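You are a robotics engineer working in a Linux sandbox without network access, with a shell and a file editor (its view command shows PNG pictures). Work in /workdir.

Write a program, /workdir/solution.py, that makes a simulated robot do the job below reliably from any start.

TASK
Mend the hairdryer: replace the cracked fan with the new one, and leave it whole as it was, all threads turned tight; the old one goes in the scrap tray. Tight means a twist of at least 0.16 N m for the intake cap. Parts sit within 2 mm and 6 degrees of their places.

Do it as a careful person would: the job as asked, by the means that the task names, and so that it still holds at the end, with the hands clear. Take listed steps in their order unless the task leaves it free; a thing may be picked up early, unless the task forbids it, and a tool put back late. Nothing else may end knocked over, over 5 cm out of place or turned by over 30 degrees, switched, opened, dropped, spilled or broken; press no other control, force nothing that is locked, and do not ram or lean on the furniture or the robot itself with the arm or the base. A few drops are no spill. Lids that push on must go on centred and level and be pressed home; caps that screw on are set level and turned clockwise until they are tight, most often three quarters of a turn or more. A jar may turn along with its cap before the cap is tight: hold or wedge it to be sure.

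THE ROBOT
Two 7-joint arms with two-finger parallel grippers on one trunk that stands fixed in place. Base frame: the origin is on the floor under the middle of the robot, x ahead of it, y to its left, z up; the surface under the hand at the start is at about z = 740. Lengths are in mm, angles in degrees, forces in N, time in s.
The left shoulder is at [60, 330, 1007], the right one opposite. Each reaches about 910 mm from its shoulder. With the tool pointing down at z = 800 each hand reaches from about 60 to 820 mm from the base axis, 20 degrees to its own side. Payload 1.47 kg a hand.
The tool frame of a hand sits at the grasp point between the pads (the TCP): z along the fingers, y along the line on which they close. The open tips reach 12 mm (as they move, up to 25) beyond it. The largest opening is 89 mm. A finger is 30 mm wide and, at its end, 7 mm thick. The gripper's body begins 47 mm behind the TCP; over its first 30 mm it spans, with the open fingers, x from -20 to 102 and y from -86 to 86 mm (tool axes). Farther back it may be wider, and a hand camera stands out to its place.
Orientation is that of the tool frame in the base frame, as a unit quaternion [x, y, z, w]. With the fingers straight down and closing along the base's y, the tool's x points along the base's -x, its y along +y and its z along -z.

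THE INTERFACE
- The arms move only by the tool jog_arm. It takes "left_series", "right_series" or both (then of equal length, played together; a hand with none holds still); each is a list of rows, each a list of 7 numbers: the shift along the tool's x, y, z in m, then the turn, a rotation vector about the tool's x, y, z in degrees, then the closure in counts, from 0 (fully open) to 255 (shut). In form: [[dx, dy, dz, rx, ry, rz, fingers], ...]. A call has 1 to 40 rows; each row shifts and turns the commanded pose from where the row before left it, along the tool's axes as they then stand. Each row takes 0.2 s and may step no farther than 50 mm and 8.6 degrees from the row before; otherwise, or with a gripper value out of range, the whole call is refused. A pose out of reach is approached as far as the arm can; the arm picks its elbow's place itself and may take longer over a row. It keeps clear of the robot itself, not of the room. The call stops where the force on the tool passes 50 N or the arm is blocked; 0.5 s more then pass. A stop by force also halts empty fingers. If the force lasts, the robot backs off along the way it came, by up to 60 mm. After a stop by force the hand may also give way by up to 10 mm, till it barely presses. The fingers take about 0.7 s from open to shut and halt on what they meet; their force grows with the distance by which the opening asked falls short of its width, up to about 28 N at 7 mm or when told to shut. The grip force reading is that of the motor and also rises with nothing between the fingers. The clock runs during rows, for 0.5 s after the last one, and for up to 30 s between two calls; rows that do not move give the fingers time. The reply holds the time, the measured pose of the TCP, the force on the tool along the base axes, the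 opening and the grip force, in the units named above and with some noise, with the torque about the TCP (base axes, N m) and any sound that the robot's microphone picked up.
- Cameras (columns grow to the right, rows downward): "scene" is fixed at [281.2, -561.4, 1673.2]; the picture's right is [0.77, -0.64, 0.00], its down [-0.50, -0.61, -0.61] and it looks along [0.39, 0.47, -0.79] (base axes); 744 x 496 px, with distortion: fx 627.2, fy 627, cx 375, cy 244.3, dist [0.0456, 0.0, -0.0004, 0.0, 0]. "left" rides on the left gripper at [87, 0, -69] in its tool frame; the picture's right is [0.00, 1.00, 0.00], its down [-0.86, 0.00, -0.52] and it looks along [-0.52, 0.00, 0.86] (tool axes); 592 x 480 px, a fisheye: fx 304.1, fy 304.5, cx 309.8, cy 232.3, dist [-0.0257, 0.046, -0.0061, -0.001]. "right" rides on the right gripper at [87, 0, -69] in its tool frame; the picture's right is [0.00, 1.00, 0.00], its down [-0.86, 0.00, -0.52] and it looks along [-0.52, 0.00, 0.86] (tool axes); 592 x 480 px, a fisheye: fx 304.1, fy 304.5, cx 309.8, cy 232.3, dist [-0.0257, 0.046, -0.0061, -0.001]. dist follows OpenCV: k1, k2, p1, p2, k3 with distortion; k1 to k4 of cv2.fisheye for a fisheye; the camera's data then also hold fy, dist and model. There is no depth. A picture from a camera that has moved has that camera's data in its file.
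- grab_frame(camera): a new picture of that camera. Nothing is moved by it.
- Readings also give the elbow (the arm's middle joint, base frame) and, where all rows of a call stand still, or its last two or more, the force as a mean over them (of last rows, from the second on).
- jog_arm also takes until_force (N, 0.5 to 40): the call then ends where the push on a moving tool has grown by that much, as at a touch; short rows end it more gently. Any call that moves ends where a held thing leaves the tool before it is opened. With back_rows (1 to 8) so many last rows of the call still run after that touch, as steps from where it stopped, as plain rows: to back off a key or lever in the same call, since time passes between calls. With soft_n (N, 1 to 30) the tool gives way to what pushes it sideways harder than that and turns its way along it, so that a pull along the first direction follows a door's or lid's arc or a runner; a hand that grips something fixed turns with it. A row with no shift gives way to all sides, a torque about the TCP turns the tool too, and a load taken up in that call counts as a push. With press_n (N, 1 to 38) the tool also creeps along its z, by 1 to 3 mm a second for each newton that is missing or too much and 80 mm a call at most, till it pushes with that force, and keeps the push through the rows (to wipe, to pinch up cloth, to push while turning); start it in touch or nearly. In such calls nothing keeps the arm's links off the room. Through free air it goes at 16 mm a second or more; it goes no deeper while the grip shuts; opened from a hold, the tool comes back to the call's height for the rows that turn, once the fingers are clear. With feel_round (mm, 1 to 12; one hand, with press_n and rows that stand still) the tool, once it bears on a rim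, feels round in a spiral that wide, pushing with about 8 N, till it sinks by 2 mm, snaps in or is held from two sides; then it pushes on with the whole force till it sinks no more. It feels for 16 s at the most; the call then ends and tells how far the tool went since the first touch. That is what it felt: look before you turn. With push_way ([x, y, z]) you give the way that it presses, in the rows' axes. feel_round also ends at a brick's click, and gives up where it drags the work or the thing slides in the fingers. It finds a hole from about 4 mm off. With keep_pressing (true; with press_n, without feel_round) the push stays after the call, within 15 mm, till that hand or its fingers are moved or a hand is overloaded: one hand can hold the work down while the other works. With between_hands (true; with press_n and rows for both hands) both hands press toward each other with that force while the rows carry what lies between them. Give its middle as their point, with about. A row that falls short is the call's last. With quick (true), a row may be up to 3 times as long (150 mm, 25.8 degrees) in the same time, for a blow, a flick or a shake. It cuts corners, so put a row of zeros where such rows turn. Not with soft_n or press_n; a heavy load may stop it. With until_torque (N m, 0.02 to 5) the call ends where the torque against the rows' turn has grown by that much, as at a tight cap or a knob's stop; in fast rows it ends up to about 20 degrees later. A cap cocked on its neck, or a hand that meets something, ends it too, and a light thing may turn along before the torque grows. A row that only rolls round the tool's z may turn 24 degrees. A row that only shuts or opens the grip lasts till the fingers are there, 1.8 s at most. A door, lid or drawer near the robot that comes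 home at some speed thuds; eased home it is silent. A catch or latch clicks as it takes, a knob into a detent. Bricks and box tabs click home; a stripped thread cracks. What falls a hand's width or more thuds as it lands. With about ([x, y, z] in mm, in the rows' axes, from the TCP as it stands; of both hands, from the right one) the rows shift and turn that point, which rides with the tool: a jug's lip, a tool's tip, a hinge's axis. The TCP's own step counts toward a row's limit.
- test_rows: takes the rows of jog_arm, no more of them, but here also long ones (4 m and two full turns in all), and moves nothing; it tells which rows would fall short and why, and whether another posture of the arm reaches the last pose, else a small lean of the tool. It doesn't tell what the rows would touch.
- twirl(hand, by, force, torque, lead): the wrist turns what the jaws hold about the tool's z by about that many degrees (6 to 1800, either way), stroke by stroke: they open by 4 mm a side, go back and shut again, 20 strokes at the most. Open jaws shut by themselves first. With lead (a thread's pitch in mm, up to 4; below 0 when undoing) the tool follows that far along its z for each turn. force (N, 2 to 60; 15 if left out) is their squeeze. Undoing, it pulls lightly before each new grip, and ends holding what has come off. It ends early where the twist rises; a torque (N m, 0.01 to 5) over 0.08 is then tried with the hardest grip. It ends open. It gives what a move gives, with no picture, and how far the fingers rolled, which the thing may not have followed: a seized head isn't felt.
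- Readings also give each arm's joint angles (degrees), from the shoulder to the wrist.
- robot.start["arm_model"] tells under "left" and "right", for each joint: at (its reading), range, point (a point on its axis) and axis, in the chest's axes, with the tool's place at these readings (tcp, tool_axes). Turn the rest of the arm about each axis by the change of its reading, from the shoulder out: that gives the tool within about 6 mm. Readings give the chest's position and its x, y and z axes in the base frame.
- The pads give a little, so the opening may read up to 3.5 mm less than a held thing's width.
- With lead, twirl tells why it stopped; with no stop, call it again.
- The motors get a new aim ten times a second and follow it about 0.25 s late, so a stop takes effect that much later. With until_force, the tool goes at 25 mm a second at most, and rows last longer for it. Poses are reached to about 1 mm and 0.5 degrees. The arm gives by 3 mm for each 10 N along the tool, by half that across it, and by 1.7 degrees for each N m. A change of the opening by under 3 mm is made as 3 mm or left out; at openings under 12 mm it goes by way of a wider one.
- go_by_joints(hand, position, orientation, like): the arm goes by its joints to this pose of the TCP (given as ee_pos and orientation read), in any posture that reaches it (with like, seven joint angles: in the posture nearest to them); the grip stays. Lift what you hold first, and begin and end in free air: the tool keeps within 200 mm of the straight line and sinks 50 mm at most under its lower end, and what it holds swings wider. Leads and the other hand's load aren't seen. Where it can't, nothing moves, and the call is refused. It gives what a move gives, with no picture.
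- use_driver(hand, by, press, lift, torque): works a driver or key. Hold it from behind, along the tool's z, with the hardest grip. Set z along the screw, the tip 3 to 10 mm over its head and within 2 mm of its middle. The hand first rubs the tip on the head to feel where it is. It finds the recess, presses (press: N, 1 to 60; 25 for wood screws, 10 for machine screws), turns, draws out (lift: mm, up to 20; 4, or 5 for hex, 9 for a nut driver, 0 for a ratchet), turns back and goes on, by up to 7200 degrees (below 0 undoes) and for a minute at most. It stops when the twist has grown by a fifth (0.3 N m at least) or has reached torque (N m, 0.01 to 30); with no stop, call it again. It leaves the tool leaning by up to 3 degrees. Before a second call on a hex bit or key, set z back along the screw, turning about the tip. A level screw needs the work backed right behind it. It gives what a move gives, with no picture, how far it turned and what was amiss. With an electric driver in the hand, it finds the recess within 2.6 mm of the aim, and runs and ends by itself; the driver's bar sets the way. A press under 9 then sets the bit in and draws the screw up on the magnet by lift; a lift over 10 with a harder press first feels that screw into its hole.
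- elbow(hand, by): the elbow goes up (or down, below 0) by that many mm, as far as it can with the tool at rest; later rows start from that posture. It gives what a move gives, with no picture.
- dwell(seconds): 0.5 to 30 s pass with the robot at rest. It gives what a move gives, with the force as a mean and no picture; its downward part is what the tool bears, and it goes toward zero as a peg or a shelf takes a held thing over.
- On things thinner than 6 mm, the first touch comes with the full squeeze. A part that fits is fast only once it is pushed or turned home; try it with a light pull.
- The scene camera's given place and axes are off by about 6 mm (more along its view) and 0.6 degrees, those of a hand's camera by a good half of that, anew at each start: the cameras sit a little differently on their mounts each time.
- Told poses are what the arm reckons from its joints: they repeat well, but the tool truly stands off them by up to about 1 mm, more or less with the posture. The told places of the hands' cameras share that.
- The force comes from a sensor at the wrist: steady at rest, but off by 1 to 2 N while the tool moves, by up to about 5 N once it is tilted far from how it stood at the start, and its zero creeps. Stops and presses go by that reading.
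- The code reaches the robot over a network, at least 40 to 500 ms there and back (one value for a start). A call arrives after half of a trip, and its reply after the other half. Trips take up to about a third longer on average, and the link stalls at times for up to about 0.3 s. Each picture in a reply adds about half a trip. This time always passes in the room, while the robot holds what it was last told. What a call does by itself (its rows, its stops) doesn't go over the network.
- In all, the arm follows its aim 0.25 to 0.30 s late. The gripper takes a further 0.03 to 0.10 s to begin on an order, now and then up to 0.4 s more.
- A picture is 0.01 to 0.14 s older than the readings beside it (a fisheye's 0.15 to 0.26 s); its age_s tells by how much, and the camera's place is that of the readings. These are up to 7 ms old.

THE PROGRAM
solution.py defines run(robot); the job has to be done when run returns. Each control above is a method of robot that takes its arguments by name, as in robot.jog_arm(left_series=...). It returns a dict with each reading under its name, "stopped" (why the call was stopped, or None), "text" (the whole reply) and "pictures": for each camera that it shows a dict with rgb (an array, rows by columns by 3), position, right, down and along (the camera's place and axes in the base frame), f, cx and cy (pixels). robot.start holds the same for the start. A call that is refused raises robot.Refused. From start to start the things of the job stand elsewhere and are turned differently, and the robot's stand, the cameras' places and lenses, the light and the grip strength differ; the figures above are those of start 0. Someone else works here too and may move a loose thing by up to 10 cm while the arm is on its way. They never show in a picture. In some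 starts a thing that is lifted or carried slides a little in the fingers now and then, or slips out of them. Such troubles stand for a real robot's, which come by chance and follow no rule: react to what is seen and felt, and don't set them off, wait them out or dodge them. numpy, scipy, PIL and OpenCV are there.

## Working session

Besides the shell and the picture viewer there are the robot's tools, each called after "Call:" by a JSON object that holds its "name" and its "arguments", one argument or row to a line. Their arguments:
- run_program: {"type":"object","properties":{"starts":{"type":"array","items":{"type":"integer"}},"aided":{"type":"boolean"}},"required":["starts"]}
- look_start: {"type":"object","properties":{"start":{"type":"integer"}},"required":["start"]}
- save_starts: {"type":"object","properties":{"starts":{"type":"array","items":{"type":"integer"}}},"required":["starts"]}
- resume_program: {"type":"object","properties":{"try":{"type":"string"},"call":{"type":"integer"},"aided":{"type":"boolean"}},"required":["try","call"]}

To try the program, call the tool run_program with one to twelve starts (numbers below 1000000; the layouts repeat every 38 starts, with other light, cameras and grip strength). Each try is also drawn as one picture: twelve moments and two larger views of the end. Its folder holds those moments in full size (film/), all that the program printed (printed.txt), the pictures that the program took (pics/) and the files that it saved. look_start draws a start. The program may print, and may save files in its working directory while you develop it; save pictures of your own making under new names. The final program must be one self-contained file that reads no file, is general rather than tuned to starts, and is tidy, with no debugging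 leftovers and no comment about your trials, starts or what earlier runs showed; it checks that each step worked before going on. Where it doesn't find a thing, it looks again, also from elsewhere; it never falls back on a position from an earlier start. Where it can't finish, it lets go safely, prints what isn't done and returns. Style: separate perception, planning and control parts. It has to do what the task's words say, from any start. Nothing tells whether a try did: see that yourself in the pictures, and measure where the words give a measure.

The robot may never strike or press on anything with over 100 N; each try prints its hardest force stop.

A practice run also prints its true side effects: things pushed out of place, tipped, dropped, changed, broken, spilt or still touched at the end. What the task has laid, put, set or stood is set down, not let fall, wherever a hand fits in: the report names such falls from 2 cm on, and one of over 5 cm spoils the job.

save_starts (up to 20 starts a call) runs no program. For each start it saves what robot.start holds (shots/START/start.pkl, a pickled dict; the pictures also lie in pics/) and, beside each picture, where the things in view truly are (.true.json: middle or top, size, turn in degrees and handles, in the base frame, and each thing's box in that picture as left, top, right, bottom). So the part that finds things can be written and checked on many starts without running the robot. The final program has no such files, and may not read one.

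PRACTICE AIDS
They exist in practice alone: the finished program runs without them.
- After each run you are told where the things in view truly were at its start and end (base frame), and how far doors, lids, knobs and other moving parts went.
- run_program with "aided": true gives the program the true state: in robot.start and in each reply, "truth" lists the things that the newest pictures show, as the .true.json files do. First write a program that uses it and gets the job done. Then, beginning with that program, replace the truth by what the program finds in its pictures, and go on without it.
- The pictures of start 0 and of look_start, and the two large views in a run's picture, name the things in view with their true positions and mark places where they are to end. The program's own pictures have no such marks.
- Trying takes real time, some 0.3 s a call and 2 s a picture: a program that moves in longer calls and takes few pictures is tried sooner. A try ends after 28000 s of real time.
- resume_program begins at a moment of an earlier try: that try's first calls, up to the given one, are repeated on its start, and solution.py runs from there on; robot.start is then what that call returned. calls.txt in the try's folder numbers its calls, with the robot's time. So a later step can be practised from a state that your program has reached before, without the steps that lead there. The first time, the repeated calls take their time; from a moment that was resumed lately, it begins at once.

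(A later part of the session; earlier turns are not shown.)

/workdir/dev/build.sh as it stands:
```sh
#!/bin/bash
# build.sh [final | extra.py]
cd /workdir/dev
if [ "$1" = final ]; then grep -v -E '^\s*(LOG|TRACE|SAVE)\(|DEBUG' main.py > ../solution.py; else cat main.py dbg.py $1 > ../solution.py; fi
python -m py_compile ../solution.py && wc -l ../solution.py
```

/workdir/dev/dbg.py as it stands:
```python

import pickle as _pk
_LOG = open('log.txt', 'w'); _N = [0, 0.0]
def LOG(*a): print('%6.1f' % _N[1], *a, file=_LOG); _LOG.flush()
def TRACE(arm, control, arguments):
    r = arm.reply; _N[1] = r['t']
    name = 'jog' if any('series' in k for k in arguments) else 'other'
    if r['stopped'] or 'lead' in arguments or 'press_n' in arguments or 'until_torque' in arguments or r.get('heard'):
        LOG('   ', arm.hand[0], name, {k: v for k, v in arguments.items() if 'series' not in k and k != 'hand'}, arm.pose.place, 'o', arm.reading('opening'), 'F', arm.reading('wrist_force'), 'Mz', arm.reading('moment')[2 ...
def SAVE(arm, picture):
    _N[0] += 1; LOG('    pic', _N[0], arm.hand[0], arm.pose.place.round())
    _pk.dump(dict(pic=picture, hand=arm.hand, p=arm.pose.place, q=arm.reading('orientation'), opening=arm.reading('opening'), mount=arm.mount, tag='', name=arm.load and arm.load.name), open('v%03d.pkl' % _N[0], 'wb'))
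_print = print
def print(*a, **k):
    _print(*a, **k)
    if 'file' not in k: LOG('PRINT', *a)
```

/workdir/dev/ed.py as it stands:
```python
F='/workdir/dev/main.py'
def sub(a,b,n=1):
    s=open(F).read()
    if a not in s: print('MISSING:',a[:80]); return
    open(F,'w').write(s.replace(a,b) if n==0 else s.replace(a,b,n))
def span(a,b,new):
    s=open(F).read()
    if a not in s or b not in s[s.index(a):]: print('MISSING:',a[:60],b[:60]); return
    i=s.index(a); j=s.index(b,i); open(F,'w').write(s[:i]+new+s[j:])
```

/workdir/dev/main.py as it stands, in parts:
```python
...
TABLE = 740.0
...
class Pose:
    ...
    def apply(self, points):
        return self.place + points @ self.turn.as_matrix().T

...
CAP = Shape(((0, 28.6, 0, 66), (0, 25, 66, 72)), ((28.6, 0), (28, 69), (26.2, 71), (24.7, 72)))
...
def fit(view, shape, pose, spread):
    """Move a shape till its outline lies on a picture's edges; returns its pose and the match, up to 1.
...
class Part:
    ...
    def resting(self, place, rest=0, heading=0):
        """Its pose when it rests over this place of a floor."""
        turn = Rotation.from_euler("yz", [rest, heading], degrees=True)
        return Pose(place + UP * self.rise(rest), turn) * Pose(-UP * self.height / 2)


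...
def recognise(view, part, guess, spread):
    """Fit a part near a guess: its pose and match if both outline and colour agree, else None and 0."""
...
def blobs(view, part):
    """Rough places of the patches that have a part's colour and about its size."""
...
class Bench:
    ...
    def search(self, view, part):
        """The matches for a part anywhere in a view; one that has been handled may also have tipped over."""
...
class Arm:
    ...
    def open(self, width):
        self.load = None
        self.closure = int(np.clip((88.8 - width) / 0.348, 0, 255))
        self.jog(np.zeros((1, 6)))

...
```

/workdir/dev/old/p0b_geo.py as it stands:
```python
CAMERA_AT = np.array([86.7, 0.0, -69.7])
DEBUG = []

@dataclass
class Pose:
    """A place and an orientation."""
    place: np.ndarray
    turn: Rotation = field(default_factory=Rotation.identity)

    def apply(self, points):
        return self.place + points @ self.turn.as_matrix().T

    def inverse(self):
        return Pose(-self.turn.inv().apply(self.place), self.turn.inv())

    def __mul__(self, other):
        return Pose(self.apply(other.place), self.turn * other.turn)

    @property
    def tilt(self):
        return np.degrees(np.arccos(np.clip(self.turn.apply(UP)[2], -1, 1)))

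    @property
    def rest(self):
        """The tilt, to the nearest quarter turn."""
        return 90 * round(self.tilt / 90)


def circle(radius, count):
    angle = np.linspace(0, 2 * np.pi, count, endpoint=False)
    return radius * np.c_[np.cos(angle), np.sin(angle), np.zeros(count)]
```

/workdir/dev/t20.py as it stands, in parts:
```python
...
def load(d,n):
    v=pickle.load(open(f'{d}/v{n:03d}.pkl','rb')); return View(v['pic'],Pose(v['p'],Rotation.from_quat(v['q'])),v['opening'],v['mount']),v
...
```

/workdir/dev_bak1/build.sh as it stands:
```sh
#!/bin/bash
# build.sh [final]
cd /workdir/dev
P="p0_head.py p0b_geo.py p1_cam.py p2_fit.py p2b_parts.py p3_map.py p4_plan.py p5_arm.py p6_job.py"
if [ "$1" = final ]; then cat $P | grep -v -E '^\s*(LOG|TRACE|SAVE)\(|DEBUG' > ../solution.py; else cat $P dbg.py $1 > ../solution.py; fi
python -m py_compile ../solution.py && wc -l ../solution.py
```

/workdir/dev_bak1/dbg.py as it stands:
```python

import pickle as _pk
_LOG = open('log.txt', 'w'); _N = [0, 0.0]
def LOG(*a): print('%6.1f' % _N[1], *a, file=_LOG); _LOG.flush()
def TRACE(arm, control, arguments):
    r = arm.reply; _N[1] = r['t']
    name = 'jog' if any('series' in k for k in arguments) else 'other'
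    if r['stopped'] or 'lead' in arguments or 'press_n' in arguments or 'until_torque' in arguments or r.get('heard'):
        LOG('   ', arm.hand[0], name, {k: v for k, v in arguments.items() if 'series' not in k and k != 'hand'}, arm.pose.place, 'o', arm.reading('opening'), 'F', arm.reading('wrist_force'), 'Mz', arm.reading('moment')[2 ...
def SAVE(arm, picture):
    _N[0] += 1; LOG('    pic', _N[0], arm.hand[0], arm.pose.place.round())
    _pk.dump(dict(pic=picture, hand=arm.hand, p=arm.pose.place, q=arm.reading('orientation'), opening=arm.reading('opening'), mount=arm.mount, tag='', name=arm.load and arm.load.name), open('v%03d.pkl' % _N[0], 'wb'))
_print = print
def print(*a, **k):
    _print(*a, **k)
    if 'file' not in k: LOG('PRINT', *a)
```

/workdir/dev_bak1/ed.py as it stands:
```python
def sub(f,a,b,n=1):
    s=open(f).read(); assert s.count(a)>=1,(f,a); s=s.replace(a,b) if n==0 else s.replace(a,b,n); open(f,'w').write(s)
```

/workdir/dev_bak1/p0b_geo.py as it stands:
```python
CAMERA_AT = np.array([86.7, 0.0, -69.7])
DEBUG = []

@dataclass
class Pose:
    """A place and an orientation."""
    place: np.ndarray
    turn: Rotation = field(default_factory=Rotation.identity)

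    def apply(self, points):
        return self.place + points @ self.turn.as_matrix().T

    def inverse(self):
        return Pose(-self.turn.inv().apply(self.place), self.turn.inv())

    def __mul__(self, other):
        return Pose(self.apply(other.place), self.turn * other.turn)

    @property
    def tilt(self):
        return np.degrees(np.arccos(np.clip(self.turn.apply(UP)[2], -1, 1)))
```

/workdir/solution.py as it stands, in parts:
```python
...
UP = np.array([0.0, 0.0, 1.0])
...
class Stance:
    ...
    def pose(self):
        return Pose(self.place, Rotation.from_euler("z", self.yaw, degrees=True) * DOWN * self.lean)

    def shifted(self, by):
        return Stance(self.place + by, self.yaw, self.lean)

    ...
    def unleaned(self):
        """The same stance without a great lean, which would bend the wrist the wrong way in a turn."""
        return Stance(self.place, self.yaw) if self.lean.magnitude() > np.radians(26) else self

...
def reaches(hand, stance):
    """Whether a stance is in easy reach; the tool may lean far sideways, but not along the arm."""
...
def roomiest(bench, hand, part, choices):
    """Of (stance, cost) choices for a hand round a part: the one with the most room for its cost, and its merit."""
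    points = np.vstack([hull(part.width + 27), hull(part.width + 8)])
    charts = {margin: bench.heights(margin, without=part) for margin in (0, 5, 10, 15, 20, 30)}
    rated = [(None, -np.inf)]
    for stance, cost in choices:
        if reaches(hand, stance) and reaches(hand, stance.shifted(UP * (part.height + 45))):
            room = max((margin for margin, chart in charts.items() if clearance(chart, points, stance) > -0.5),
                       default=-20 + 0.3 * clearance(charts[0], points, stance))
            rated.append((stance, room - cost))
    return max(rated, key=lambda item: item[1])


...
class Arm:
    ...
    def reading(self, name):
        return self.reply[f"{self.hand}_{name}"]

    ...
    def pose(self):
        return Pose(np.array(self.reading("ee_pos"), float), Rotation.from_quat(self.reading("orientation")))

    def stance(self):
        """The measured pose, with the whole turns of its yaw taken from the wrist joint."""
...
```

```bash
cd /workdir/runs && grep -vE "pic |twist|^left_|^left|^$" 030_start13/log.txt | cut -c1-260 | sed -n 1,90p
```

```text
  58.3 DONE find the dryer, the tray and the new fan
  69.0 bearings intake cap [-0.7 -0.3  1.3]
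 129.3     l other {'force': 30, 'by': -900, 'lead': -3} [655.5  98.2 931.5] o 56.7 F [-0.4, 0.0, -0.3] Mz -0.01 it has come off its thread and is still held 
 135.9 hold intake cap [-1.5  0.5 55. ] 0.1
 143.9 INJECT intake cap [567. 242. 837.]
 148.7 PRINT Trying again: the intake cap slipped out of the fingers.
 156.4 LANDED ('intake cap', [540.0, 288.0, 769.0], 90)
 156.4 grasp intake cap left [570.9 268.9 768.6] yaw 149 merit 23.5
 174.9 hold intake cap [36.   0.6  9.8] 90.1
 180.2 hold intake cap [36.   0.7  9.9] 90.1
 185.7     l jog {'until_force': 3} [476.6 400.3 778.3] o 56.4 F [-0.6, 0.2, 0.4] Mz 0.0 stopped in row 13 (left hand): touch 
 185.7 set down intake cap [481.7 364.6 768.4] 90
 189.3 DONE unscrew the intake cap
 197.5 bearings fan guard [-0.2 -0.1  0.5]
 212.5 hold fan guard [-0.5  0.8 25.6] 0.0
 219.4 hold fan guard [-0.4  0.8 25.6] 0.0
 224.7     l jog {'until_force': 3} [475.3 219.2 765.6] o 46.8 F [-0.5, 0.1, 0.6] Mz 0.0 stopped in row 12 (left hand): touch 
 224.7 set down fan guard [475.6 220.1 740. ] 0
 228.5 DONE lift off the guard with its filters
 235.6 bearings cracked fan [ 0.6  0.3 -0.9]
 246.9 hold cracked fan [ 0.3  0.4 26.4] 0.2
 253.7 hold cracked fan [ 0.3  0.4 26.4] 0.2
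 259.1     l jog {'until_force': 3} [495.1 -25.2 766.6] o 37.5 F [-0.2, 0.3, 0.0] Mz 0.01 stopped in row 13 (left hand): touch 
 259.1 set down cracked fan [494.8 -24.8 740.2] 0
 262.5 grasp cracked fan right [494.9 -25.  740. ] yaw -10 merit 30.0
 292.6 hold cracked fan [-0.5  0.6 26.2] 0.0
 298.6 hold cracked fan [-0.4  0.6 26.2] 0.0
 304.5     r jog {'until_force': 3} [ 679.3 -210.5  770.3] o 37.5 F [0.1, -0.2, 0.8] Mz 0.0 stopped in row 13 (right hand): touch 
 304.5 set down cracked fan [ 680.  -210.2  744.1] 0
 308.1 DONE put the cracked fan in the scrap tray
 308.1 grasp new fan left [610.1 255.4 740. ] yaw 37 merit 30.0
 333.0 hold new fan [ 0.   0.4 26.2] 0.1
 339.0 hold new fan [ 0.   0.6 26.2] 0.1
 339.0 motor [655.  100.4 878.5] [655. 100.] 0.41
 341.5 hold new fan [ 0.1  0.5 26.2] 0.1
 345.3     l jog {'until_force': 4} [655.6  99.7 924. ] o 38.1 F [-0.7, 0.0, 0.0] Mz 0.01 stopped in row 4 (left hand): touch 
 345.3 touch new fan 18.8
 346.9     l jog {'press_n': 6} [655.4  99.7 911.8] o 38.1 F [-1.1, 0.1, 0.1] Mz 0.01 None 
 346.9 pressed new fan 6.6
 364.7     l jog {'press_n': 6, 'feel_round': 4} [653.1  99.3 903.9] o 37.5 F [-0.6, -2.2, 8.1] Mz -0.01 None 
 364.7 pressed new fan -1.3
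 369.7 seated new fan (array([-1.2, -0.3,  0.8]), np.float64(0.4))
 369.7 DONE fit the new fan
 369.7 grasp fan guard left [475.4 219.4 740. ] yaw 15 merit 29.1
 391.1 hold fan guard [ 0.1  1.  27. ] 0.1
 397.6 hold fan guard [-0.2  0.9 27. ] 0.1
 399.9 hold fan guard [-0.2  0.8 27. ] 0.1
 406.0     l jog {'until_force': 4} [655.7  99.4 901.2] o 46.8 F [-0.3, 0.1, 0.3] Mz 0.01 stopped in row 16 (left hand): touch 
 406.0 touch fan guard 0.2
 410.8 seated fan guard (array([ 0.1, -1.2,  0.6]), np.float64(0.5))
 410.8 DONE refit the guard with its filters
 410.8 grasp intake cap left [494.4 366.8 768.6] yaw 279 merit 38.5
 440.1 hold intake cap [-30.6   0.4  28.3] 60.0
 446.8 hold intake cap [-30.7   0.4  28.3] 60.0
 452.1     l jog {'until_force': 3} [486.8 395.9 781.2] o 56.4 F [-1.2, -0.7, 0.5] Mz -0.06 stopped in row 12 (left hand): touch 
 452.1 set down intake cap [490.3 404.3 740.5] 0
 455.9 grasp intake cap left [490.6 404.8 740. ] yaw 55 merit 30.0
 489.4 hold intake cap [-0.4  0.6 54.7] 0.0
 491.7 INJECT intake cap [549. 296. 825.]
 501.9     l jog {} [655.2 100.  999.8] o 56.4 F [-0.8, 0.2, -0.6] Mz 0.0 None thud, thud
 501.9 LANDED ('intake cap', [668.0, 102.0, 953.0], 9)
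 501.9 hold intake cap [-17.1  -7.   82.7] 8.9
 504.0     l jog {} [ 652.1   98.7 1009.2] o 56.4 F [-1.1, 0.5, -0.4] Mz 0.0 None thud, thud, thud
 504.0 short [ 655.  100. 1000.] [ 648.   94. 1019.] 24 [-7.  6.  0.] [175.5, -55.7, -111.4, 47.0, -50.2, 103.4, -116.8] t: 504.0
 504.0 PRINT Trying again: the left hand fell 12 mm short.
 505.4     l jog {} [ 652.3   98.3 1009. ] o 56.4 F [-0.6, 0.4, -0.3] Mz -0.01 None thud
 508.9 short [ 652.   98. 1010.] [645. 277. 854.] 41 [-7.  6.  0.] [175.2, -62.3, -93.4, 43.8, -66.6, 111.1, -114.1] t: 508.9
 508.9 PRINT Trying again: the left hand fell 244 mm short.
 513.5 short [ 651.   99. 1020.] [645. 277. 854.] 41 [-7.  6.  0.] [175.6, -61.9, -93.5, 42.7, -66.5, 111.6, -114.5] t: 513.5
 513.5 PRINT Trying again: the left hand fell 246 mm short.
 518.2 short [ 651.   99. 1025.] [645. 277. 854.] 41 [-7.  6. -0.] [175.9, -61.7, -93.5, 42.2, -66.5, 112.0, -114.7] t: 518.2
 518.2 PRINT Trying again: the left hand fell 248 mm short.
 522.9 short [ 650.  100. 1028.] [645. 277. 854.] 41 [-7.  6.  0.] [175.2, -61.1, -93.1, 43.2, -66.3, 111.7, -114.4] t: 522.9
 522.9 PRINT Trying again: the left hand fell 252 mm short.
 534.5 hold intake cap [-17.   -6.9  82.8] 8.9
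 540.1     l jog {'until_force': 3} [646.3 277.3 824.2] o 56.4 F [-0.6, 0.6, 0.1] Mz 0.0 stopped in row 13 (left hand): touch 
 540.1 set down intake cap [651.3 284.8 739.9] 0
 543.6 grasp intake cap left [650.8 284.6 740. ] yaw 41 merit 30.0
 562.9 hold intake cap [-0.3  0.5 54.9] 0.1
 568.4     l jog {} [652.7 200.6 993.8] o 0.0 F [-0.8, 0.2, 0.0] Mz 0.01 stopped in row 12 (left hand): the held thing left the tool thud
 568.4 PRINT Trying again: the intake cap slipped out of the fingers.
 574.6 grasp intake cap left [655.1 218.7 740. ] yaw 34 merit 20.0
 598.8 hold intake cap [-0.4  0.5 55.2] 0.0
 604.8 hold intake cap [-0.6  0.5 55.2] 0.0
 607.2 hold intake cap [-0.6  0.5 55.2] 0.0
 615.5     l jog {'until_force': 4} [655.5  99.8 926.3] o 56.4 F [-0.2, 0.2, 0.5] Mz 0.01 stopped in row 26 (left hand): touch 
 615.5 touch intake cap 0.1
 693.5 seated intake cap (array([-0.1, -0.2,  0.5]), np.float64(0.3))
 693.5 DONE screw the intake cap on tight
 693.5 PRINT The new fan is in, the cap is tight and the cracked fan is in the scrap tray.
```

```bash
cd /workdir/runs && grep -vE "pic |twist|^left_|^left|^$" 030_start8/log.txt | cut -c1-260 | sed -n 1,24p; echo; grep -vE "twist|^left_|^left|^$" 030_start14/log.txt | cut -c1-200 | sed -n 10,50p
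```

```text
  52.9 DONE find the dryer, the tray and the new fan
  63.8 bearings intake cap [-0.1 -0.1  0.2]
 125.5     l other {'force': 30, 'by': -900, 'lead': -3} [653.3  98.5 931.9] o 56.8 F [0.1, -0.1, -0.5] Mz 0.0 it has come off its thread and is still held 
 131.9 hold intake cap [-0.4  0.4 55. ] 0.0
 135.2 INJECT intake cap [640. 202. 955.]
 140.8     l jog {} [640.4 202.2 955.8] o 0.0 F [0.3, 0.2, -0.5] Mz 0.0 None thud
 140.8 PRINT Trying again: the intake cap slipped out of the fingers.
 146.4 LANDED ('intake cap', [817.0, 390.0, 769.0], 90)
 165.6 grasp intake cap left [842.6 416.4 768.6] yaw 46 merit 51.8
 175.0 short [732. 344. 960.] [814. 387. 871.] 46 [ -0. -30.  -0.] [1.4, 61.8, -16.3, 23.8, 14.1, 95.0, -144.1] t: 175.0
le
 175.0 PRINT Trying again: the left hand fell 111 mm short.
 180.0 grasp intake cap left [842.8 417.3 768.6] yaw 46 merit 31.8
 184.1 short [754. 356. 960.] [814. 388. 871.] 46 [ -0. -30.   0.] [1.5, 61.8, -16.3, 23.9, 14.1, 95.0, -144.1] t: 184.1
le
 184.1 PRINT Trying again: the left hand fell 112 mm short.
 189.1 grasp intake cap left [842.7 417.1 768.6] yaw 46 merit 11.8
 193.5 short [753. 356. 960.] [814. 387. 871.] 46 [ -0. -30.   0.] [1.5, 61.8, -16.3, 23.9, 14.1, 95.0, -144.1] t: 193.5
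le
 193.5 PRINT Trying again: the left hand fell 112 mm short.
 198.4 grasp intake cap left [842.8 417.1 768.6] yaw 226 merit -7.6
 202.9 short [754. 356. 960.] [772. 366. 960.] 96 [-0.  7. -0.] [0.6, 60.2, -11.4, 26.7, 10.0, 93.5, -142.2] t: 202.9
le
 202.9 PRINT Trying again: the left hand fell 21 mm short.

  63.7     pic 9 l [605. 151. 987.]
  63.7 bearings intake cap [-0.7 -0.4  1.5]
 131.8     l other {'force': 30, 'by': -900, 'lead': -3} [605.1 150.1 931.7] o 56.7 F [-0.3, -0.2, -0.7] Mz 0.0 it has come off its thread and is still held 
 138.2     pic 10 l [605. 150. 999.]
 138.2 hold intake cap [-0.4  0.7 55. ] 0.4
 141.9 INJECT intake cap [ 635.  220. 1005.]
 146.8     l jog {} [ 635.1  220.  1004.3] o 0.0 F [0.0, -0.2, -0.3] Mz 0.01 None thud, thud
 146.8 PRINT Trying again: the intake cap slipped out of the fingers.
 152.5     pic 11 l [ 635.  220. 1004.]
 152.5 LANDED ('intake cap', [537.0, 814.0, 768.0], 89)
 158.3     pic 12 l [ 480.  191. 1040.]
 164.0     pic 13 l [ 541.  120. 1000.]
 171.8     pic 14 l [ 570.  260. 1000.]
 179.8     pic 15 l [ 480.  420. 1030.]
 186.6     pic 16 r [ 480. -190. 1040.]
 191.4     pic 17 r [ 540. -120. 1000.]
 198.2     pic 18 r [ 570. -260.  999.]
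 198.2 grasp intake cap left [540.2  88.6 768.6] yaw 26 merit -37.2
 212.2     pic 19 l [571. 104. 871.]
 212.2 PRINT Trying again: the intake cap has moved.
 219.0     pic 20 l [571. 104. 940.]
 227.8     pic 21 l [ 481.  190. 1040.]
 233.2     pic 22 l [ 540.  120. 1000.]
 240.9     pic 23 l [ 570.  260. 1000.]
 248.4     pic 24 l [ 480.  420. 1030.]
 256.8     pic 25 r [ 480. -190. 1040.]
 261.7     pic 26 r [ 540. -120. 1000.]
 268.5     pic 27 r [ 570. -260. 1001.]
 268.5 grasp intake cap right [616.4  87.9 768.6] yaw -9 merit -52.5
 279.9     pic 28 r [575.  95. 872.]
 279.9 PRINT Trying again: the intake cap has moved.
 286.7     pic 29 r [576.  94. 939.]
 286.7 grasp intake cap left [724.3 162.4 768.6] yaw 297 merit -39.9
 320.1     pic 30 l [705. 199. 872.]
 320.1 PRINT Trying again: the intake cap has moved.
 326.9     pic 31 l [706. 199. 940.]
 338.3     pic 32 l [ 480.  190. 1040.]
 343.9     pic 33 l [ 540.  120. 1000.]
 351.7     pic 34 l [ 570.  260. 1000.]
 359.6     pic 35 l [ 480.  421. 1030.]
 366.3     pic 36 r [ 480. -190. 1040.]
```

```bash
cd /workdir/runs && python - <<'EOF'
import glob,re
import numpy as np
for d in sorted(glob.glob('01[7-9]_*')+glob.glob('02[0-3]_*')):
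    try: T=open(d+'/log.txt').read()
    except: continue
    out=[]
    for l in T.splitlines():
        m=re.search(r'^\s*([\d.]+) hold (.*?) \[(.*?)\] ([\d.]+)',l)
        if m:
            p=np.array(m.group(3).split(),float); nom=55 if 'cap' in m.group(2) else 26
            if abs(p[2]-nom)>2.5 or abs(p[0])>3 or float(m.group(4))>2: out.append(f'{m.group(1)} {m.group(2)} dx{p[0]} dz{p[2]-nom:.1f} t{m.group(4)}')
    if out: print(d,' | '.join(out))
EOF
head -5 030_start13/calls.txt; sed -n 205,240p 030_start13/calls.txt | cut -c1-200
```

```text
018_start38 1040.7 intake cap dx-2.5 dz2.8 t1.0 | 1044.7 intake cap dx-2.2 dz2.8 t1.0 | 1047.7 intake cap dx-2.2 dz2.8 t1.0 | 1365.5 intake cap dx-3.2 dz0.0 t1.2 | 1368.5 intake cap dx-3.2 dz0.0 t1.2
018_start39 2043.6 intake cap dx-1.6 dz4.1 t0.4 | 3010.7 intake cap dx-1.2 dz6.4 t0.6 | 3012.8 intake cap dx-1.2 dz6.4 t0.6
018_start40 397.7 fan guard dx-1.5 dz1.2 t2.8 | 404.0 fan guard dx-1.4 dz1.2 t2.8 | 406.1 fan guard dx-1.4 dz1.2 t2.8 | 1651.0 intake cap dx-0.8 dz10.7 t0.9 | 1665.8 intake cap dx-0.6 dz10.7 t0.9 | 1668.1 intake cap dx-0.6 dz10.7 t0.9
018_start43 692.3 intake cap dx-1.5 dz-3.0 t0.8 | 708.7 intake cap dx-1.2 dz-3.0 t0.8 | 711.7 intake cap dx-1.2 dz-3.0 t0.8 | 1374.7 intake cap dx-3.8 dz0.0 t0.5 | 1391.2 intake cap dx-3.2 dz0.0 t0.5 | 1394.0 intake cap dx-3.1 dz0.0 t0.5 | 1727.0 intake cap dx-1.4 dz-3.1 t1.0 | 1743.7 intake cap dx-1.5 dz-3.1 t1.0 | 1746.5 intake cap dx-1.4 dz-3.1 t1.0 | 2718.9 intake cap dx-0.7 dz-2.6 t0.9 | 2735.4 intake cap dx-0.9 dz-2.6 t0.9 | 2738.2 intake cap dx-0.8 dz-2.6 t0.9
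018_start45 2918.5 intake cap dx3.8 dz0.0 t0.2 | 3232.7 intake cap dx-1.8 dz3.0 t1.0 | 3248.1 intake cap dx-1.8 dz3.0 t1.0 | 3250.6 intake cap dx-1.7 dz3.0 t1.0
018_start46 1093.2 intake cap dx-1.5 dz5.2 t0.4 | 1095.3 intake cap dx-1.4 dz5.2 t0.4 | 2086.4 intake cap dx-0.4 dz7.2 t0.2 | 2088.6 intake cap dx-0.4 dz7.2 t0.2 | 2397.9 intake cap dx-0.8 dz4.0 t0.3 | 2400.0 intake cap dx-0.8 dz4.0 t0.3 | 2693.3 intake cap dx-1.6 dz5.4 t1.1 | 2708.5 intake cap dx-1.4 dz5.4 t1.1 | 2711.1 intake cap dx-1.4 dz5.4 t1.1
018_start47 335.4 cracked fan dx0.6 dz0.5 t2.3
018_start49 249.2 new fan dx3.1 dz6.3 t24.0 | 252.4 new fan dx2.8 dz6.5 t24.0 | 644.1 intake cap dx0.1 dz3.0 t0.8 | 647.0 intake cap dx-0.3 dz3.0 t0.8 | 649.1 intake cap dx-0.1 dz3.0 t0.8 | 2453.8 intake cap dx-0.7 dz2.7 t0.6 | 2457.1 intake cap dx-0.5 dz2.7 t0.6 | 2459.4 intake cap dx-0.4 dz2.7 t0.6
019_start53 297.9 cracked fan dx-0.4 dz1.1 t2.5
020_start65 149.6 intake cap dx-2.7 dz7.9 t2.2 | 312.0 fan guard dx-0.5 dz5.9 t6.7 | 313.6 fan guard dx-0.4 dz5.9 t6.7
020_start68 149.6 intake cap dx-2.3 dz4.5 t0.5
020_start70 182.3 fan guard dx1.0 dz-2.9 t0.6 | 189.2 fan guard dx1.0 dz-2.9 t0.6 | 269.2 new fan dx1.3 dz-2.9 t0.8 | 271.7 new fan dx1.3 dz-2.9 t0.8
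020_start71 371.8 new fan dx0.8 dz1.1 t2.2
021_start74 327.6 cracked fan dx0.6 dz0.3 t2.4
022_start86 354.4 cracked fan dx0.7 dz1.5 t2.3
022_start90 175.1 fan guard dx-0.5 dz5.4 t2.8
1 4.7 s jog_arm
2 6.0 s elbow
3 8.0 s jog_arm
4 12.8 s jog_arm
5 15.2 s jog_arm
205 485.3 s grab_frame
206 487.6 s jog_arm
207 489.4 s jog_arm
208 489.8 s grab_frame
209 491.7 s elbow
210 496.5 s jog_arm
211 497.7 s elbow
212 501.9 s jog_arm
213 502.2 s grab_frame
214 504.0 s jog_arm
215 505.4 s jog_arm
216 507.6 s dwell
217 508.9 s jog_arm
218 510.1 s jog_arm
219 512.4 s dwell
220 513.5 s jog_arm
221 514.7 s jog_arm
222 517.0 s dwell
223 518.2 s jog_arm
224 519.4 s jog_arm
225 521.7 s dwell
226 522.9 s jog_arm
227 524.1 s jog_arm
228 526.4 s dwell
229 531.0 s jog_arm
230 532.9 s elbow
231 534.5 s jog_arm
232 534.8 s grab_frame
233 536.7 s jog_arm
234 540.1 s jog_arm
235 541.5 s jog_arm
236 543.6 s jog_arm
237 543.9 s grab_frame
238 546.9 s jog_arm
239 548.3 s elbow
240 550.3 s jog_arm
```

```bash
cd /workdir/dev && cat > /tmp/e2.py <<'EOF'
import sys; sys.path.insert(0,'/workdir/dev')
from ed import *
sub("""        if reaches(hand, stance) and reaches(hand, stance.shifted(UP * (part.height + 45))):
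""", """        if reaches(hand, stance) and reaches(hand, stance.unleaned().shifted(UP * (part.height + 45))):
""")
EOF
python /tmp/e2.py
python - <<'EOF'
s=open('/workdir/dev/dbg.py').read()
s=s.replace("arm.pose.place.round())\n","arm.pose.place.round(), 'J', np.round(arm.reading('joint angles')).astype(int).tolist())\n")
s=s.replace("    if r['stopped'] or","    _J.write('%.1f %s %s %s %s\\n' % (r['t'], arm.hand[0], getattr(control, '__name__', '?'), arm.pose.place.round().astype(int).tolist(), np.round(arm.reading('joint angles')).astype(int).tolist())); _J.flush()\n    if r['stopped'] or")
s=s.replace("_N = [0, 0.0]","_N = [0, 0.0]; _J = open('joints.txt', 'w')")
open('/workdir/dev/dbg.py','w').write(s)
EOF
cat > /tmp/probe13.py <<'EOF'
import numpy as np
def run(robot):
    r=robot.start
    print(r['left_joint angles'], r['left_ee_pos'])
    m=r.get('arm_model')
    if m: print([ (j['range']) for j in m['left']['joints']] if 'joints' in m['left'] else m['left'])
    try:
        r=robot.go_by_joints(hand='left', position=[600,200,1060], orientation=r['left_orientation'], like=[-10,30,0,80,0,70,-120])
        print(r['t'], r['left_joint angles'], r['left_ee_pos'], r['stopped'])
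    except robot.Refused as e: print('refused', e)
EOF
cp /tmp/probe13.py /workdir/solution.py; python - <<'EOF'
import pickle,glob
f=glob.glob('/workdir/shots/*/start.pkl')[0]
m=pickle.load(open(f,'rb'))['arm_model']['left']
print(m)
EOF
```

```text
{'at': [62.98, -37.65, -24.12, 118.85, -14.51, 96.1, -138.14], 'range': [[-175.0, 175.0], [-116.0, 118.0], [-175.0, 175.0], [-3.0, 181.0], [-175.0, 175.0], [-95.0, 178.0], [-175.0, 175.0]], 'point': [[60.0, 330.0, 0.0], [60.0, 330.0, 0.0], [-21.3, 489.4, 232.0], [15.0, 465.4, 261.3], [275.6, 257.8, 372.3], [275.6, 257.8, 372.3], [332.2, 207.0, 275.2]], 'axis': [[0.0, 0.0, -1.0], [0.8908, 0.4543, 0.0], [0.2775, -0.5441, -0.7918], [0.6661, 0.7029, -0.2496], [-0.7403, 0.6638, -0.1063], [0.6677, 0.7445, -0.0005], [0.0004, 0.0003, 1.0]], 'slides': [False, False, False, False, False, False, False], 'tcp': [332.1, 207.0, 125.5], 'tool_axes': [[-1.0, 0.0005, 0.0004], [0.0005, 1.0, -0.0003], [-0.0004, -0.0003, -1.0]]}
```

Call:
{"name": "resume_program", "arguments": {
  "try": "030_start13",
  "call": 216,
  "aided": true
}}

```text
start 13: the program ran to its end; ended at 508 s after 1 calls; force stops 0; side effects: hd guard on the floor; hd lid is still touched; picture: runs/031_start13/film.png
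truly, at the start (base frame, mm): new fan middle [611.0, 256.0, 751.0], turned 7.0 degrees; intake cap middle [655.0, 100.0, 901.0], turned -90.0 degrees; scrap top [675.0, -210.0, 744.0], turned -90.0 degrees; sediment cartridge middle [405.0, 100.0, 782.0], turned -101.0 degrees
truly, at the end (base frame, mm): new fan middle [655.0, 99.0, 890.0], turned -12.0 degrees; lint screen middle [648.0, -95.0, 745.0], turned 147.0 degrees; air filter middle [789.0, -92.0, 747.0], turned -165.0 degrees; intake cap middle [662.0, 102.0, 961.0], turned 170.0 degrees; cracked fan middle [679.0, -210.0, 755.0], turned -133.0 degrees; scrap top [675.0, -210.0, 744.0], turned -90.0 degrees; leaflet middle [905.0, 67.0, 873.0], turned -77.0 degrees; sediment cartridge middle [405.0, 100.0, 782.0], turned -101.0 degrees; scrap tray middle [675.0, -210.0, 754.0], turned -90.0 degrees
[175.5, -55.7, -111.4, 47.0, -50.1, 103.3, -116.8] [652.3, 98.2, 1009.0]
{'at': [54.86, -30.03, -18.43, 105.72, -9.36, 102.85, -143.34], 'range': [[-175.0, 175.0], [-116.0, 118.0], [-175.0, 175.0], [-3.0, 181.0], [-175.0, 175.0], [-95.0, 178.0], [-175.0, 175.0]], 'point': [[60.0, 330.0, 0.0], [60.0, 330.0, 0.0], [-24.4, 449.9, 253.7], [14.0, 424.2, 278.6], [275.7, 245.1, 429.4], [275.7, 245.1, 429.4], [336.7, 199.7, 332.4]], 'axis': [[0.0, 0.0, -1.0], [0.8177, 0.5756, 0.0], [0.2881, -0.4093, -0.8657], [0.6182, 0.7699, -0.1583], [-0.782, 0.5822, -0.2226], [0.5971, 0.8022, 0.0003], [-0.0003, -0.0001, 1.0]], 'slides': [False, False, False, False, False, False, False], 'tcp': [336.7, 199.7, 182.6], 'tool_axes': [[-1.0, 0.0001, -0.0003], [0.0001, 1.0, 0.0001], [0.0003, 0.0001, -1.0]]}
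refused it found no way there; nothing moved
```

```bash
cd /workdir/dev && ./build.sh inj.py
```

```text
1237 ../solution.py
```

Call:
{"name": "run_program", "arguments": {
  "starts": [13,15,21,5,8,3],
  "aided": true
}}

```text
start 13: the program ran to its end; ended at 747 s after 301 calls; force stops 0; side effects: none; picture: runs/032_start13/film.png
truly, at the start (base frame, mm): new fan middle [611.0, 256.0, 751.0], turned 7.0 degrees; intake cap middle [655.0, 100.0, 901.0], turned -90.0 degrees; scrap top [675.0, -210.0, 744.0], turned -90.0 degrees; sediment cartridge middle [405.0, 100.0, 782.0], turned -101.0 degrees
truly, at the end (base frame, mm): intake cap middle [655.0, 100.0, 901.0], turned -67.0 degrees; cracked fan middle [679.0, -209.0, 755.0], turned -126.0 degrees; scrap top [675.0, -210.0, 744.0], turned -90.0 degrees; scrap tray middle [675.0, -210.0, 754.0], turned -90.0 degrees; sediment cartridge middle [405.0, 100.0, 782.0], turned -101.0 degrees
Trying again: the intake cap slipped out of the fingers.
Trying again: the cracked fan has moved.
Trying again: the intake cap slipped out of the fingers.
Trying again: the intake cap doesn't show where it was put.
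The new fan is in, the cap is tight and the cracked fan is in the scrap tray.

start 15: the program ran to its end; ended at 664 s after 231 calls; force stops 0; side effects: none; picture: runs/032_start15/film.png
truly, at the start (base frame, mm): new fan middle [584.0, 191.0, 751.0], turned -55.0 degrees; intake cap middle [655.0, 100.0, 901.0], turned -90.0 degrees; scrap top [675.0, -210.0, 744.0], turned -90.0 degrees; sediment cartridge middle [405.0, 100.0, 782.0], turned -101.0 degrees
truly, at the end (base frame, mm): intake cap middle [655.0, 100.0, 901.0], turned -165.0 degrees; cracked fan middle [679.0, -210.0, 755.0], turned -132.0 degrees; scrap top [675.0, -210.0, 744.0], turned -90.0 degrees; scrap tray middle [675.0, -210.0, 754.0], turned -90.0 degrees; sediment cartridge middle [405.0, 100.0, 782.0], turned -101.0 degrees
Trying again: the intake cap slipped out of the fingers.
Trying again: the intake cap slipped out of the fingers.
The new fan is in, the cap is tight and the cracked fan is in the scrap tray.

start 21: the program ran to its end; ended at 571 s after 245 calls; force stops 0; side effects: none; picture: runs/032_start21/film.png
truly, at the start (base frame, mm): new fan middle [498.0, 76.0, 751.0], turned 73.0 degrees; intake cap middle [605.0, 100.0, 901.0], turned -90.0 degrees; scrap top [625.0, -210.0, 744.0], turned -90.0 degrees; sediment cartridge middle [355.0, 100.0, 782.0], turned -101.0 degrees
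truly, at the end (base frame, mm): intake cap middle [605.0, 100.0, 901.0], turned 175.0 degrees; cracked fan middle [630.0, -211.0, 755.0], turned -132.0 degrees; scrap top [625.0, -210.0, 744.0], turned -90.0 degrees; scrap tray middle [625.0, -210.0, 754.0], turned -90.0 degrees; sediment cartridge middle [355.0, 100.0, 782.0], turned -101.0 degrees
Trying again: the intake cap slipped out of the fingers.
Trying again: the intake cap slipped out of the fingers.
The new fan is in, the cap is tight and the cracked fan is in the scrap tray.

start 5: the program ran to its end; ended at 247 s after 73 calls; force stops 0; side effects: none; picture: runs/032_start5/film.png
truly, at the start (base frame, mm): new fan middle [595.0, 208.0, 751.0], turned -23.0 degrees; intake cap middle [605.0, 50.0, 901.0], turned -90.0 degrees; scrap top [625.0, -260.0, 744.0], turned -90.0 degrees; sediment cartridge middle [355.0, 50.0, 782.0], turned -101.0 degrees
truly, at the end (base frame, mm): new fan middle [619.0, 231.0, 751.0], turned -26.0 degrees; fan guard middle [605.0, 50.0, 900.0], turned -90.0 degrees; lint screen middle [605.0, 50.0, 910.0], turned -90.0 degrees; air filter middle [605.0, 50.0, 922.0], turned -90.0 degrees; intake cap middle [577.0, 213.0, 782.0], turned -134.0 degrees; scrap top [625.0, -260.0, 744.0], turned -90.0 degrees; scrap tray middle [625.0, -260.0, 754.0], turned -90.0 degrees
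Trying again: the intake cap slipped out of the fingers.
Stopped: the intake cap is nowhere to be seen. Not done: unscrew the intake cap; lift off the guard with its filters; put the cracked fan in the scrap tray; fit the new fan; refit the guard with its filters; screw the intake cap on tight.

start 8: the program ran to its end; ended at 609 s after 265 calls; force stops 0; side effects: none; picture: runs/032_start8/film.png
truly, at the start (base frame, mm): new fan middle [527.0, 229.0, 751.0], turned 138.0 degrees; intake cap middle [655.0, 100.0, 901.0], turned -90.0 degrees; scrap top [675.0, -210.0, 744.0], turned -90.0 degrees; sediment cartridge middle [405.0, 100.0, 782.0], turned -101.0 degrees
truly, at the end (base frame, mm): intake cap middle [655.0, 100.0, 901.0], turned -12.0 degrees; cracked fan middle [675.0, -210.0, 755.0], turned -163.0 degrees; scrap top [675.0, -210.0, 744.0], turned -90.0 degrees; scrap tray middle [675.0, -210.0, 754.0], turned -90.0 degrees; sediment cartridge middle [405.0, 100.0, 782.0], turned -101.0 degrees
Trying again: the intake cap slipped out of the fingers.
Trying again: the new fan has moved.
Trying again: the intake cap slipped out of the fingers.
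Trying again: the intake cap doesn't show where it was put.
The new fan is in, the cap is tight and the cracked fan is in the scrap tray.

start 3: the program ran to its end; ended at 553 s after 238 calls; force stops 0; side effects: none; picture: runs/032_start3/film.png
truly, at the start (base frame, mm): new fan middle [552.0, 177.0, 751.0], turned -26.0 degrees; intake cap middle [655.0, 100.0, 901.0], turned -90.0 degrees; scrap top [675.0, -210.0, 744.0], turned -90.0 degrees; sediment cartridge middle [405.0, 100.0, 782.0], turned -101.0 degrees
truly, at the end (base frame, mm): intake cap middle [655.0, 100.0, 901.0], turned 144.0 degrees; cracked fan middle [679.0, -210.0, 755.0], turned -132.0 degrees; scrap top [675.0, -210.0, 744.0], turned -90.0 degrees; scrap tray middle [675.0, -210.0, 754.0], turned -90.0 degrees; sediment cartridge middle [405.0, 100.0, 782.0], turned -101.0 degrees
Trying again: the intake cap slipped out of the fingers.
Trying again: the intake cap has moved.
Trying again: the intake cap slipped out of the fingers.
The new fan is in, the cap is tight and the cracked fan is in the scrap tray.
```

```bash
cd /workdir/runs && python - <<'EOF'
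import glob,ast,re
import numpy as np
for d in sorted(glob.glob('032_*')):
    J={'l':[], 'r':[]}
    for l in open(d+'/joints.txt'):
        m=re.match(r'([\d.]+) (\w) (\S+) (\[.*?\]) (\[.*?\])',l)
        J[m.group(2)].append(ast.literal_eval(m.group(5)))
    for h in 'lr':
        a=np.array(J[h]); print(d,h,a.min(0),a.max(0))
EOF
awk '$2=="l"' 032_start13/joints.txt | sed -n 1,400p | awk 'NR%3==0' | cut -c1-80 | sed -n 1,90p | column -c 200
```

```text
032_start13 l [ -42  -21  -51   61  -77   24 -153] [ 51  42  47 152  52  86 163]
032_start13 r [  19  -23  -56   84  -19   31 -149] [ 64  46  -8 131  15  80  10]
032_start15 l [ -24  -21  -52   62  -16   38 -148] [ 54  53  27 135  29  86 162]
032_start15 r [  26  -20  -55   84  -15   38 -148] [ 55  47 -19 123  22  78   7]
032_start21 l [ -34  -23  -59   33  -41   32 -150] [ 58  58  29 136  51  95 162]
032_start21 r [   4  -21  -59   99  -18   36 -152] [ 66  36  -5 127  26  77   9]
032_start3 l [ -20  -36  -58   62  -22   28 -150] [ 68  52  23 139  51  95 162]
032_start3 r [   2  -22  -53   84  -14   40 -152] [ 68  45  -3 124  26  81   8]
032_start5 l [  28  -20  -50   73  -15   67 -148] [ 58  36 -28 118  26  81 162]
032_start5 r [  20  -20  -58  100  -17   70 -148] [ 60  11 -17 119   7  78   9]
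032_start8 l [ -43  -30  -58   55  -40   31 -150] [ 67  61  46 138  48  94 162]
032_start8 r [   6  -19  -49   84  -14   39 -148] [ 63  49 -10 124  31  79   9]bash: column: command not found
```

View /workdir/runs/032_start5/film.png

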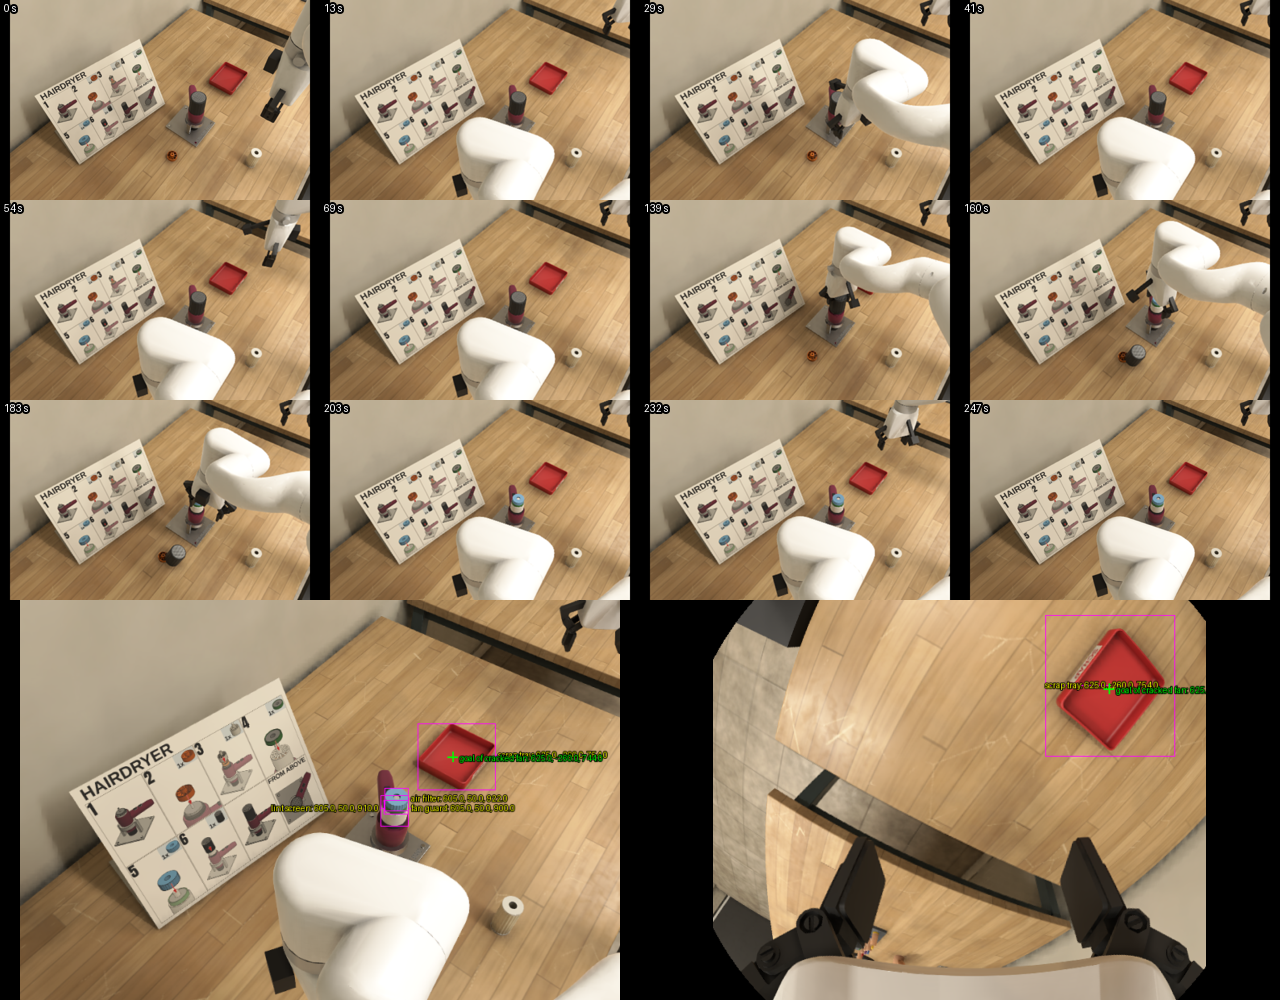

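```bash
cd /workdir/dev && cat t20.py; cat pm.py; grep -E "pic |LANDED" ../runs/032_start5/log.txt | tail -12
```

```text
import glob,pickle,re,sys,numpy as np
src=open("main.py").read(); exec(src)
def load(d,n):
    v=pickle.load(open(f'{d}/v{n:03d}.pkl','rb')); return View(v['pic'],Pose(v['p'],Rotation.from_quat(v['q'])),v['opening'],v['mount']),v
a=np.linspace(0,2*np.pi,24,endpoint=False); D=np.vstack([np.c_[r*np.cos(a),r*np.sin(a),0*a] for r in (5,10,15,19)])
if __name__=='__main__':
  R={'dryer':[],'hold':[],'table':[],'inv':[]}
  for d in sorted(glob.glob('/workdir/runs/02[123]_*')):
    L=open(d+'/log.txt').read()
    ax=np.array([float(x) for x in re.search(r'motor \[(.*?)\]',L)[1].split()])[:2]
    sd=np.array([float(x) for x in re.search(r'set down intake cap \[(.*?)\]',L)[1].split()])
    for k,n in (('dryer',9),('hold',10),('table',12)):
        V,v=load(d,n)
        top={'dryer':np.r_[ax,937],'hold':v['p']+[0,0,17],'table':np.r_[sd[:2],812]}[k]
        R[k].append(V.sample(V.rgb[...,1],top+D).mean())
  for s,ns in ((6,(11,12,13,14)),(7,(12,13,14))):
    d=f'/workdir/runs/024_start{s}'
    for n in ns:
        V,v=load(d,n); T=[t for t in pickle.load(open(f'{d}/t{n:03d}.pkl','rb')) if t['name']=='intake cap'][0]
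        R['inv'].append(V.sample(V.rgb[...,1],np.array(T['centre'])+[0,0,36]+D).mean())
  for k in R: print(k,np.percentile(R[k],[0,10,50,100]).round(2))
import sys,pickle,numpy as np,cv2
# pm.py rundir n1 n2 ... [crop]
d='/workdir/runs/'+sys.argv[1]; crop='crop' in sys.argv
ims=[]
for n in [a for a in sys.argv[2:] if a.isdigit()]:
    im=pickle.load(open(f'{d}/v{int(n):03d}.pkl','rb'))['pic']['rgb'].copy()
    if crop: im=cv2.resize(im[150:390,190:430],None,fx=1.7,fy=1.7,interpolation=cv2.INTER_CUBIC)
    else: im=cv2.resize(im,None,fx=.7,fy=.7,interpolation=cv2.INTER_AREA)
    cv2.putText(im,n,(5,20),0,.7,(255,255,0),2); ims.append(im)
while len(ims)%3 and len(ims)>3: ims.append(ims[0]*0)
cv2.imwrite('/tmp/m.png',np.vstack([np.hstack(ims[i:i+3]) for i in range(0,len(ims),3)])[...,::-1])
  76.7     pic 9 l [605.  49. 987.] J [50, 32, -32, 75, 16, 78, -144]
 145.5     pic 10 l [605.  51. 998.] J [56, 34, -44, 73, 24, 81, 162]
 161.6     pic 11 l [ 567.  121. 1005.] J [52, 17, -35, 92, 10, 74, 78]
 161.6 LANDED ('intake cap', [577.0, 213.0, 782.0], 16)
 175.4     pic 12 l [ 480.  190. 1040.] J [50, -8, -30, 112, -4, 75, 9]
 182.1     pic 13 l [ 540.  120. 1000.] J [53, 11, -32, 100, 6, 71, -69]
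 194.0     pic 14 l [ 570.  260. 1000.] J [37, 8, -31, 103, 4, 70, -148]
 202.8     pic 15 l [ 480.  420. 1030.] J [28, -12, -36, 116, -7, 73, -129]
 215.1     pic 16 r [ 480. -190. 1040.] J [40, -7, -20, 112, -3, 75, 7]
 223.3     pic 17 r [ 540. -121. 1000.] J [39, 10, -17, 100, 3, 71, -67]
 233.6     pic 18 r [ 571. -260. 1000.] J [25, 8, -18, 102, 3, 70, -147]
 244.3     pic 19 r [ 481. -420. 1030.] J [20, -11, -30, 117, -6, 73, -130]
```

```bash
cd /workdir/dev && cat > t22.py <<'EOF'
from t20 import *
import time
cap = Part("intake cap", CAP, "dark", 55, TABLE + 125, TABLE + 190); cap.handled=True
d='/workdir/runs/032_start5'
for n in range(11,19):
    V,v=load(d,n)
    for place in blobs(V,cap):
        if not (300<place[0]<900): continue
        g=cap.resting(np.r_[place[:2],TABLE+5])
        p,m=recognise(V,cap,g,[10,10,2,10,10])
        p0,m0=fit(V,CAP,cap.resting(np.r_[place[:2],TABLE]),[10,10,0,0,0])
        print(n,place.round(),round(m0,2),'tilted',p and (p.apply(UP*36).round(),round(p.tilt)),round(m,2))
EOF
python t22.py
```

```text
11 [820.  71. 790.] 0.12 tilted None 0.0
11 [597. 218. 790.] 0.33 tilted (array([578., 214., 773.]), 17) 0.47
11 [867. 167. 790.] 0.18 tilted None 0.0
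11 [830. 165. 790.] 0.18 tilted None 0.0
11 [756. 151. 790.] 0.18 tilted None 0.0
12 [591. 213. 790.] 0.36 tilted None 0.0
12 [597.  23. 790.] 0.22 tilted None 0.0
12 [603.  77. 790.] 0.22 tilted None 0.0
13 [583. 204. 790.] 0.3 tilted (array([579., 220., 772.]), 16) 0.48
13 [857. 188. 790.] 0.11 tilted None 0.0
13 [825.  77. 790.] 0.14 tilted None 0.0
13 [741. 110. 790.] 0.08 tilted None 0.0
13 [616.  50. 790.] 0.2 tilted None 0.0
14 [828.  69. 790.] 0.15 tilted None 0.0
14 [581. 220. 790.] 0.36 tilted None 0.0
14 [624.  29. 790.] 0.19 tilted None 0.0
15 [859. 171. 790.] 0.2 tilted (array([892., 150., 766.]), 14) 0.27
15 [574. 225. 790.] 0.27 tilted (array([578., 213., 782.]), 16) 0.44
16 [ 583. -577.  790.] 0.15 tilted None 0.0
16 [596.  18. 790.] 0.17 tilted None 0.0
17 [ 632. -164.  790.] 0.11 tilted None 0.0
17 [680.  11. 790.] 0.15 tilted None 0.0
17 [611.  12. 790.] 0.13 tilted None 0.0
18 [715.  39. 790.] 0.11 tilted None 0.0
18 [601.   1. 790.] 0.09 tilted None 0.0
```

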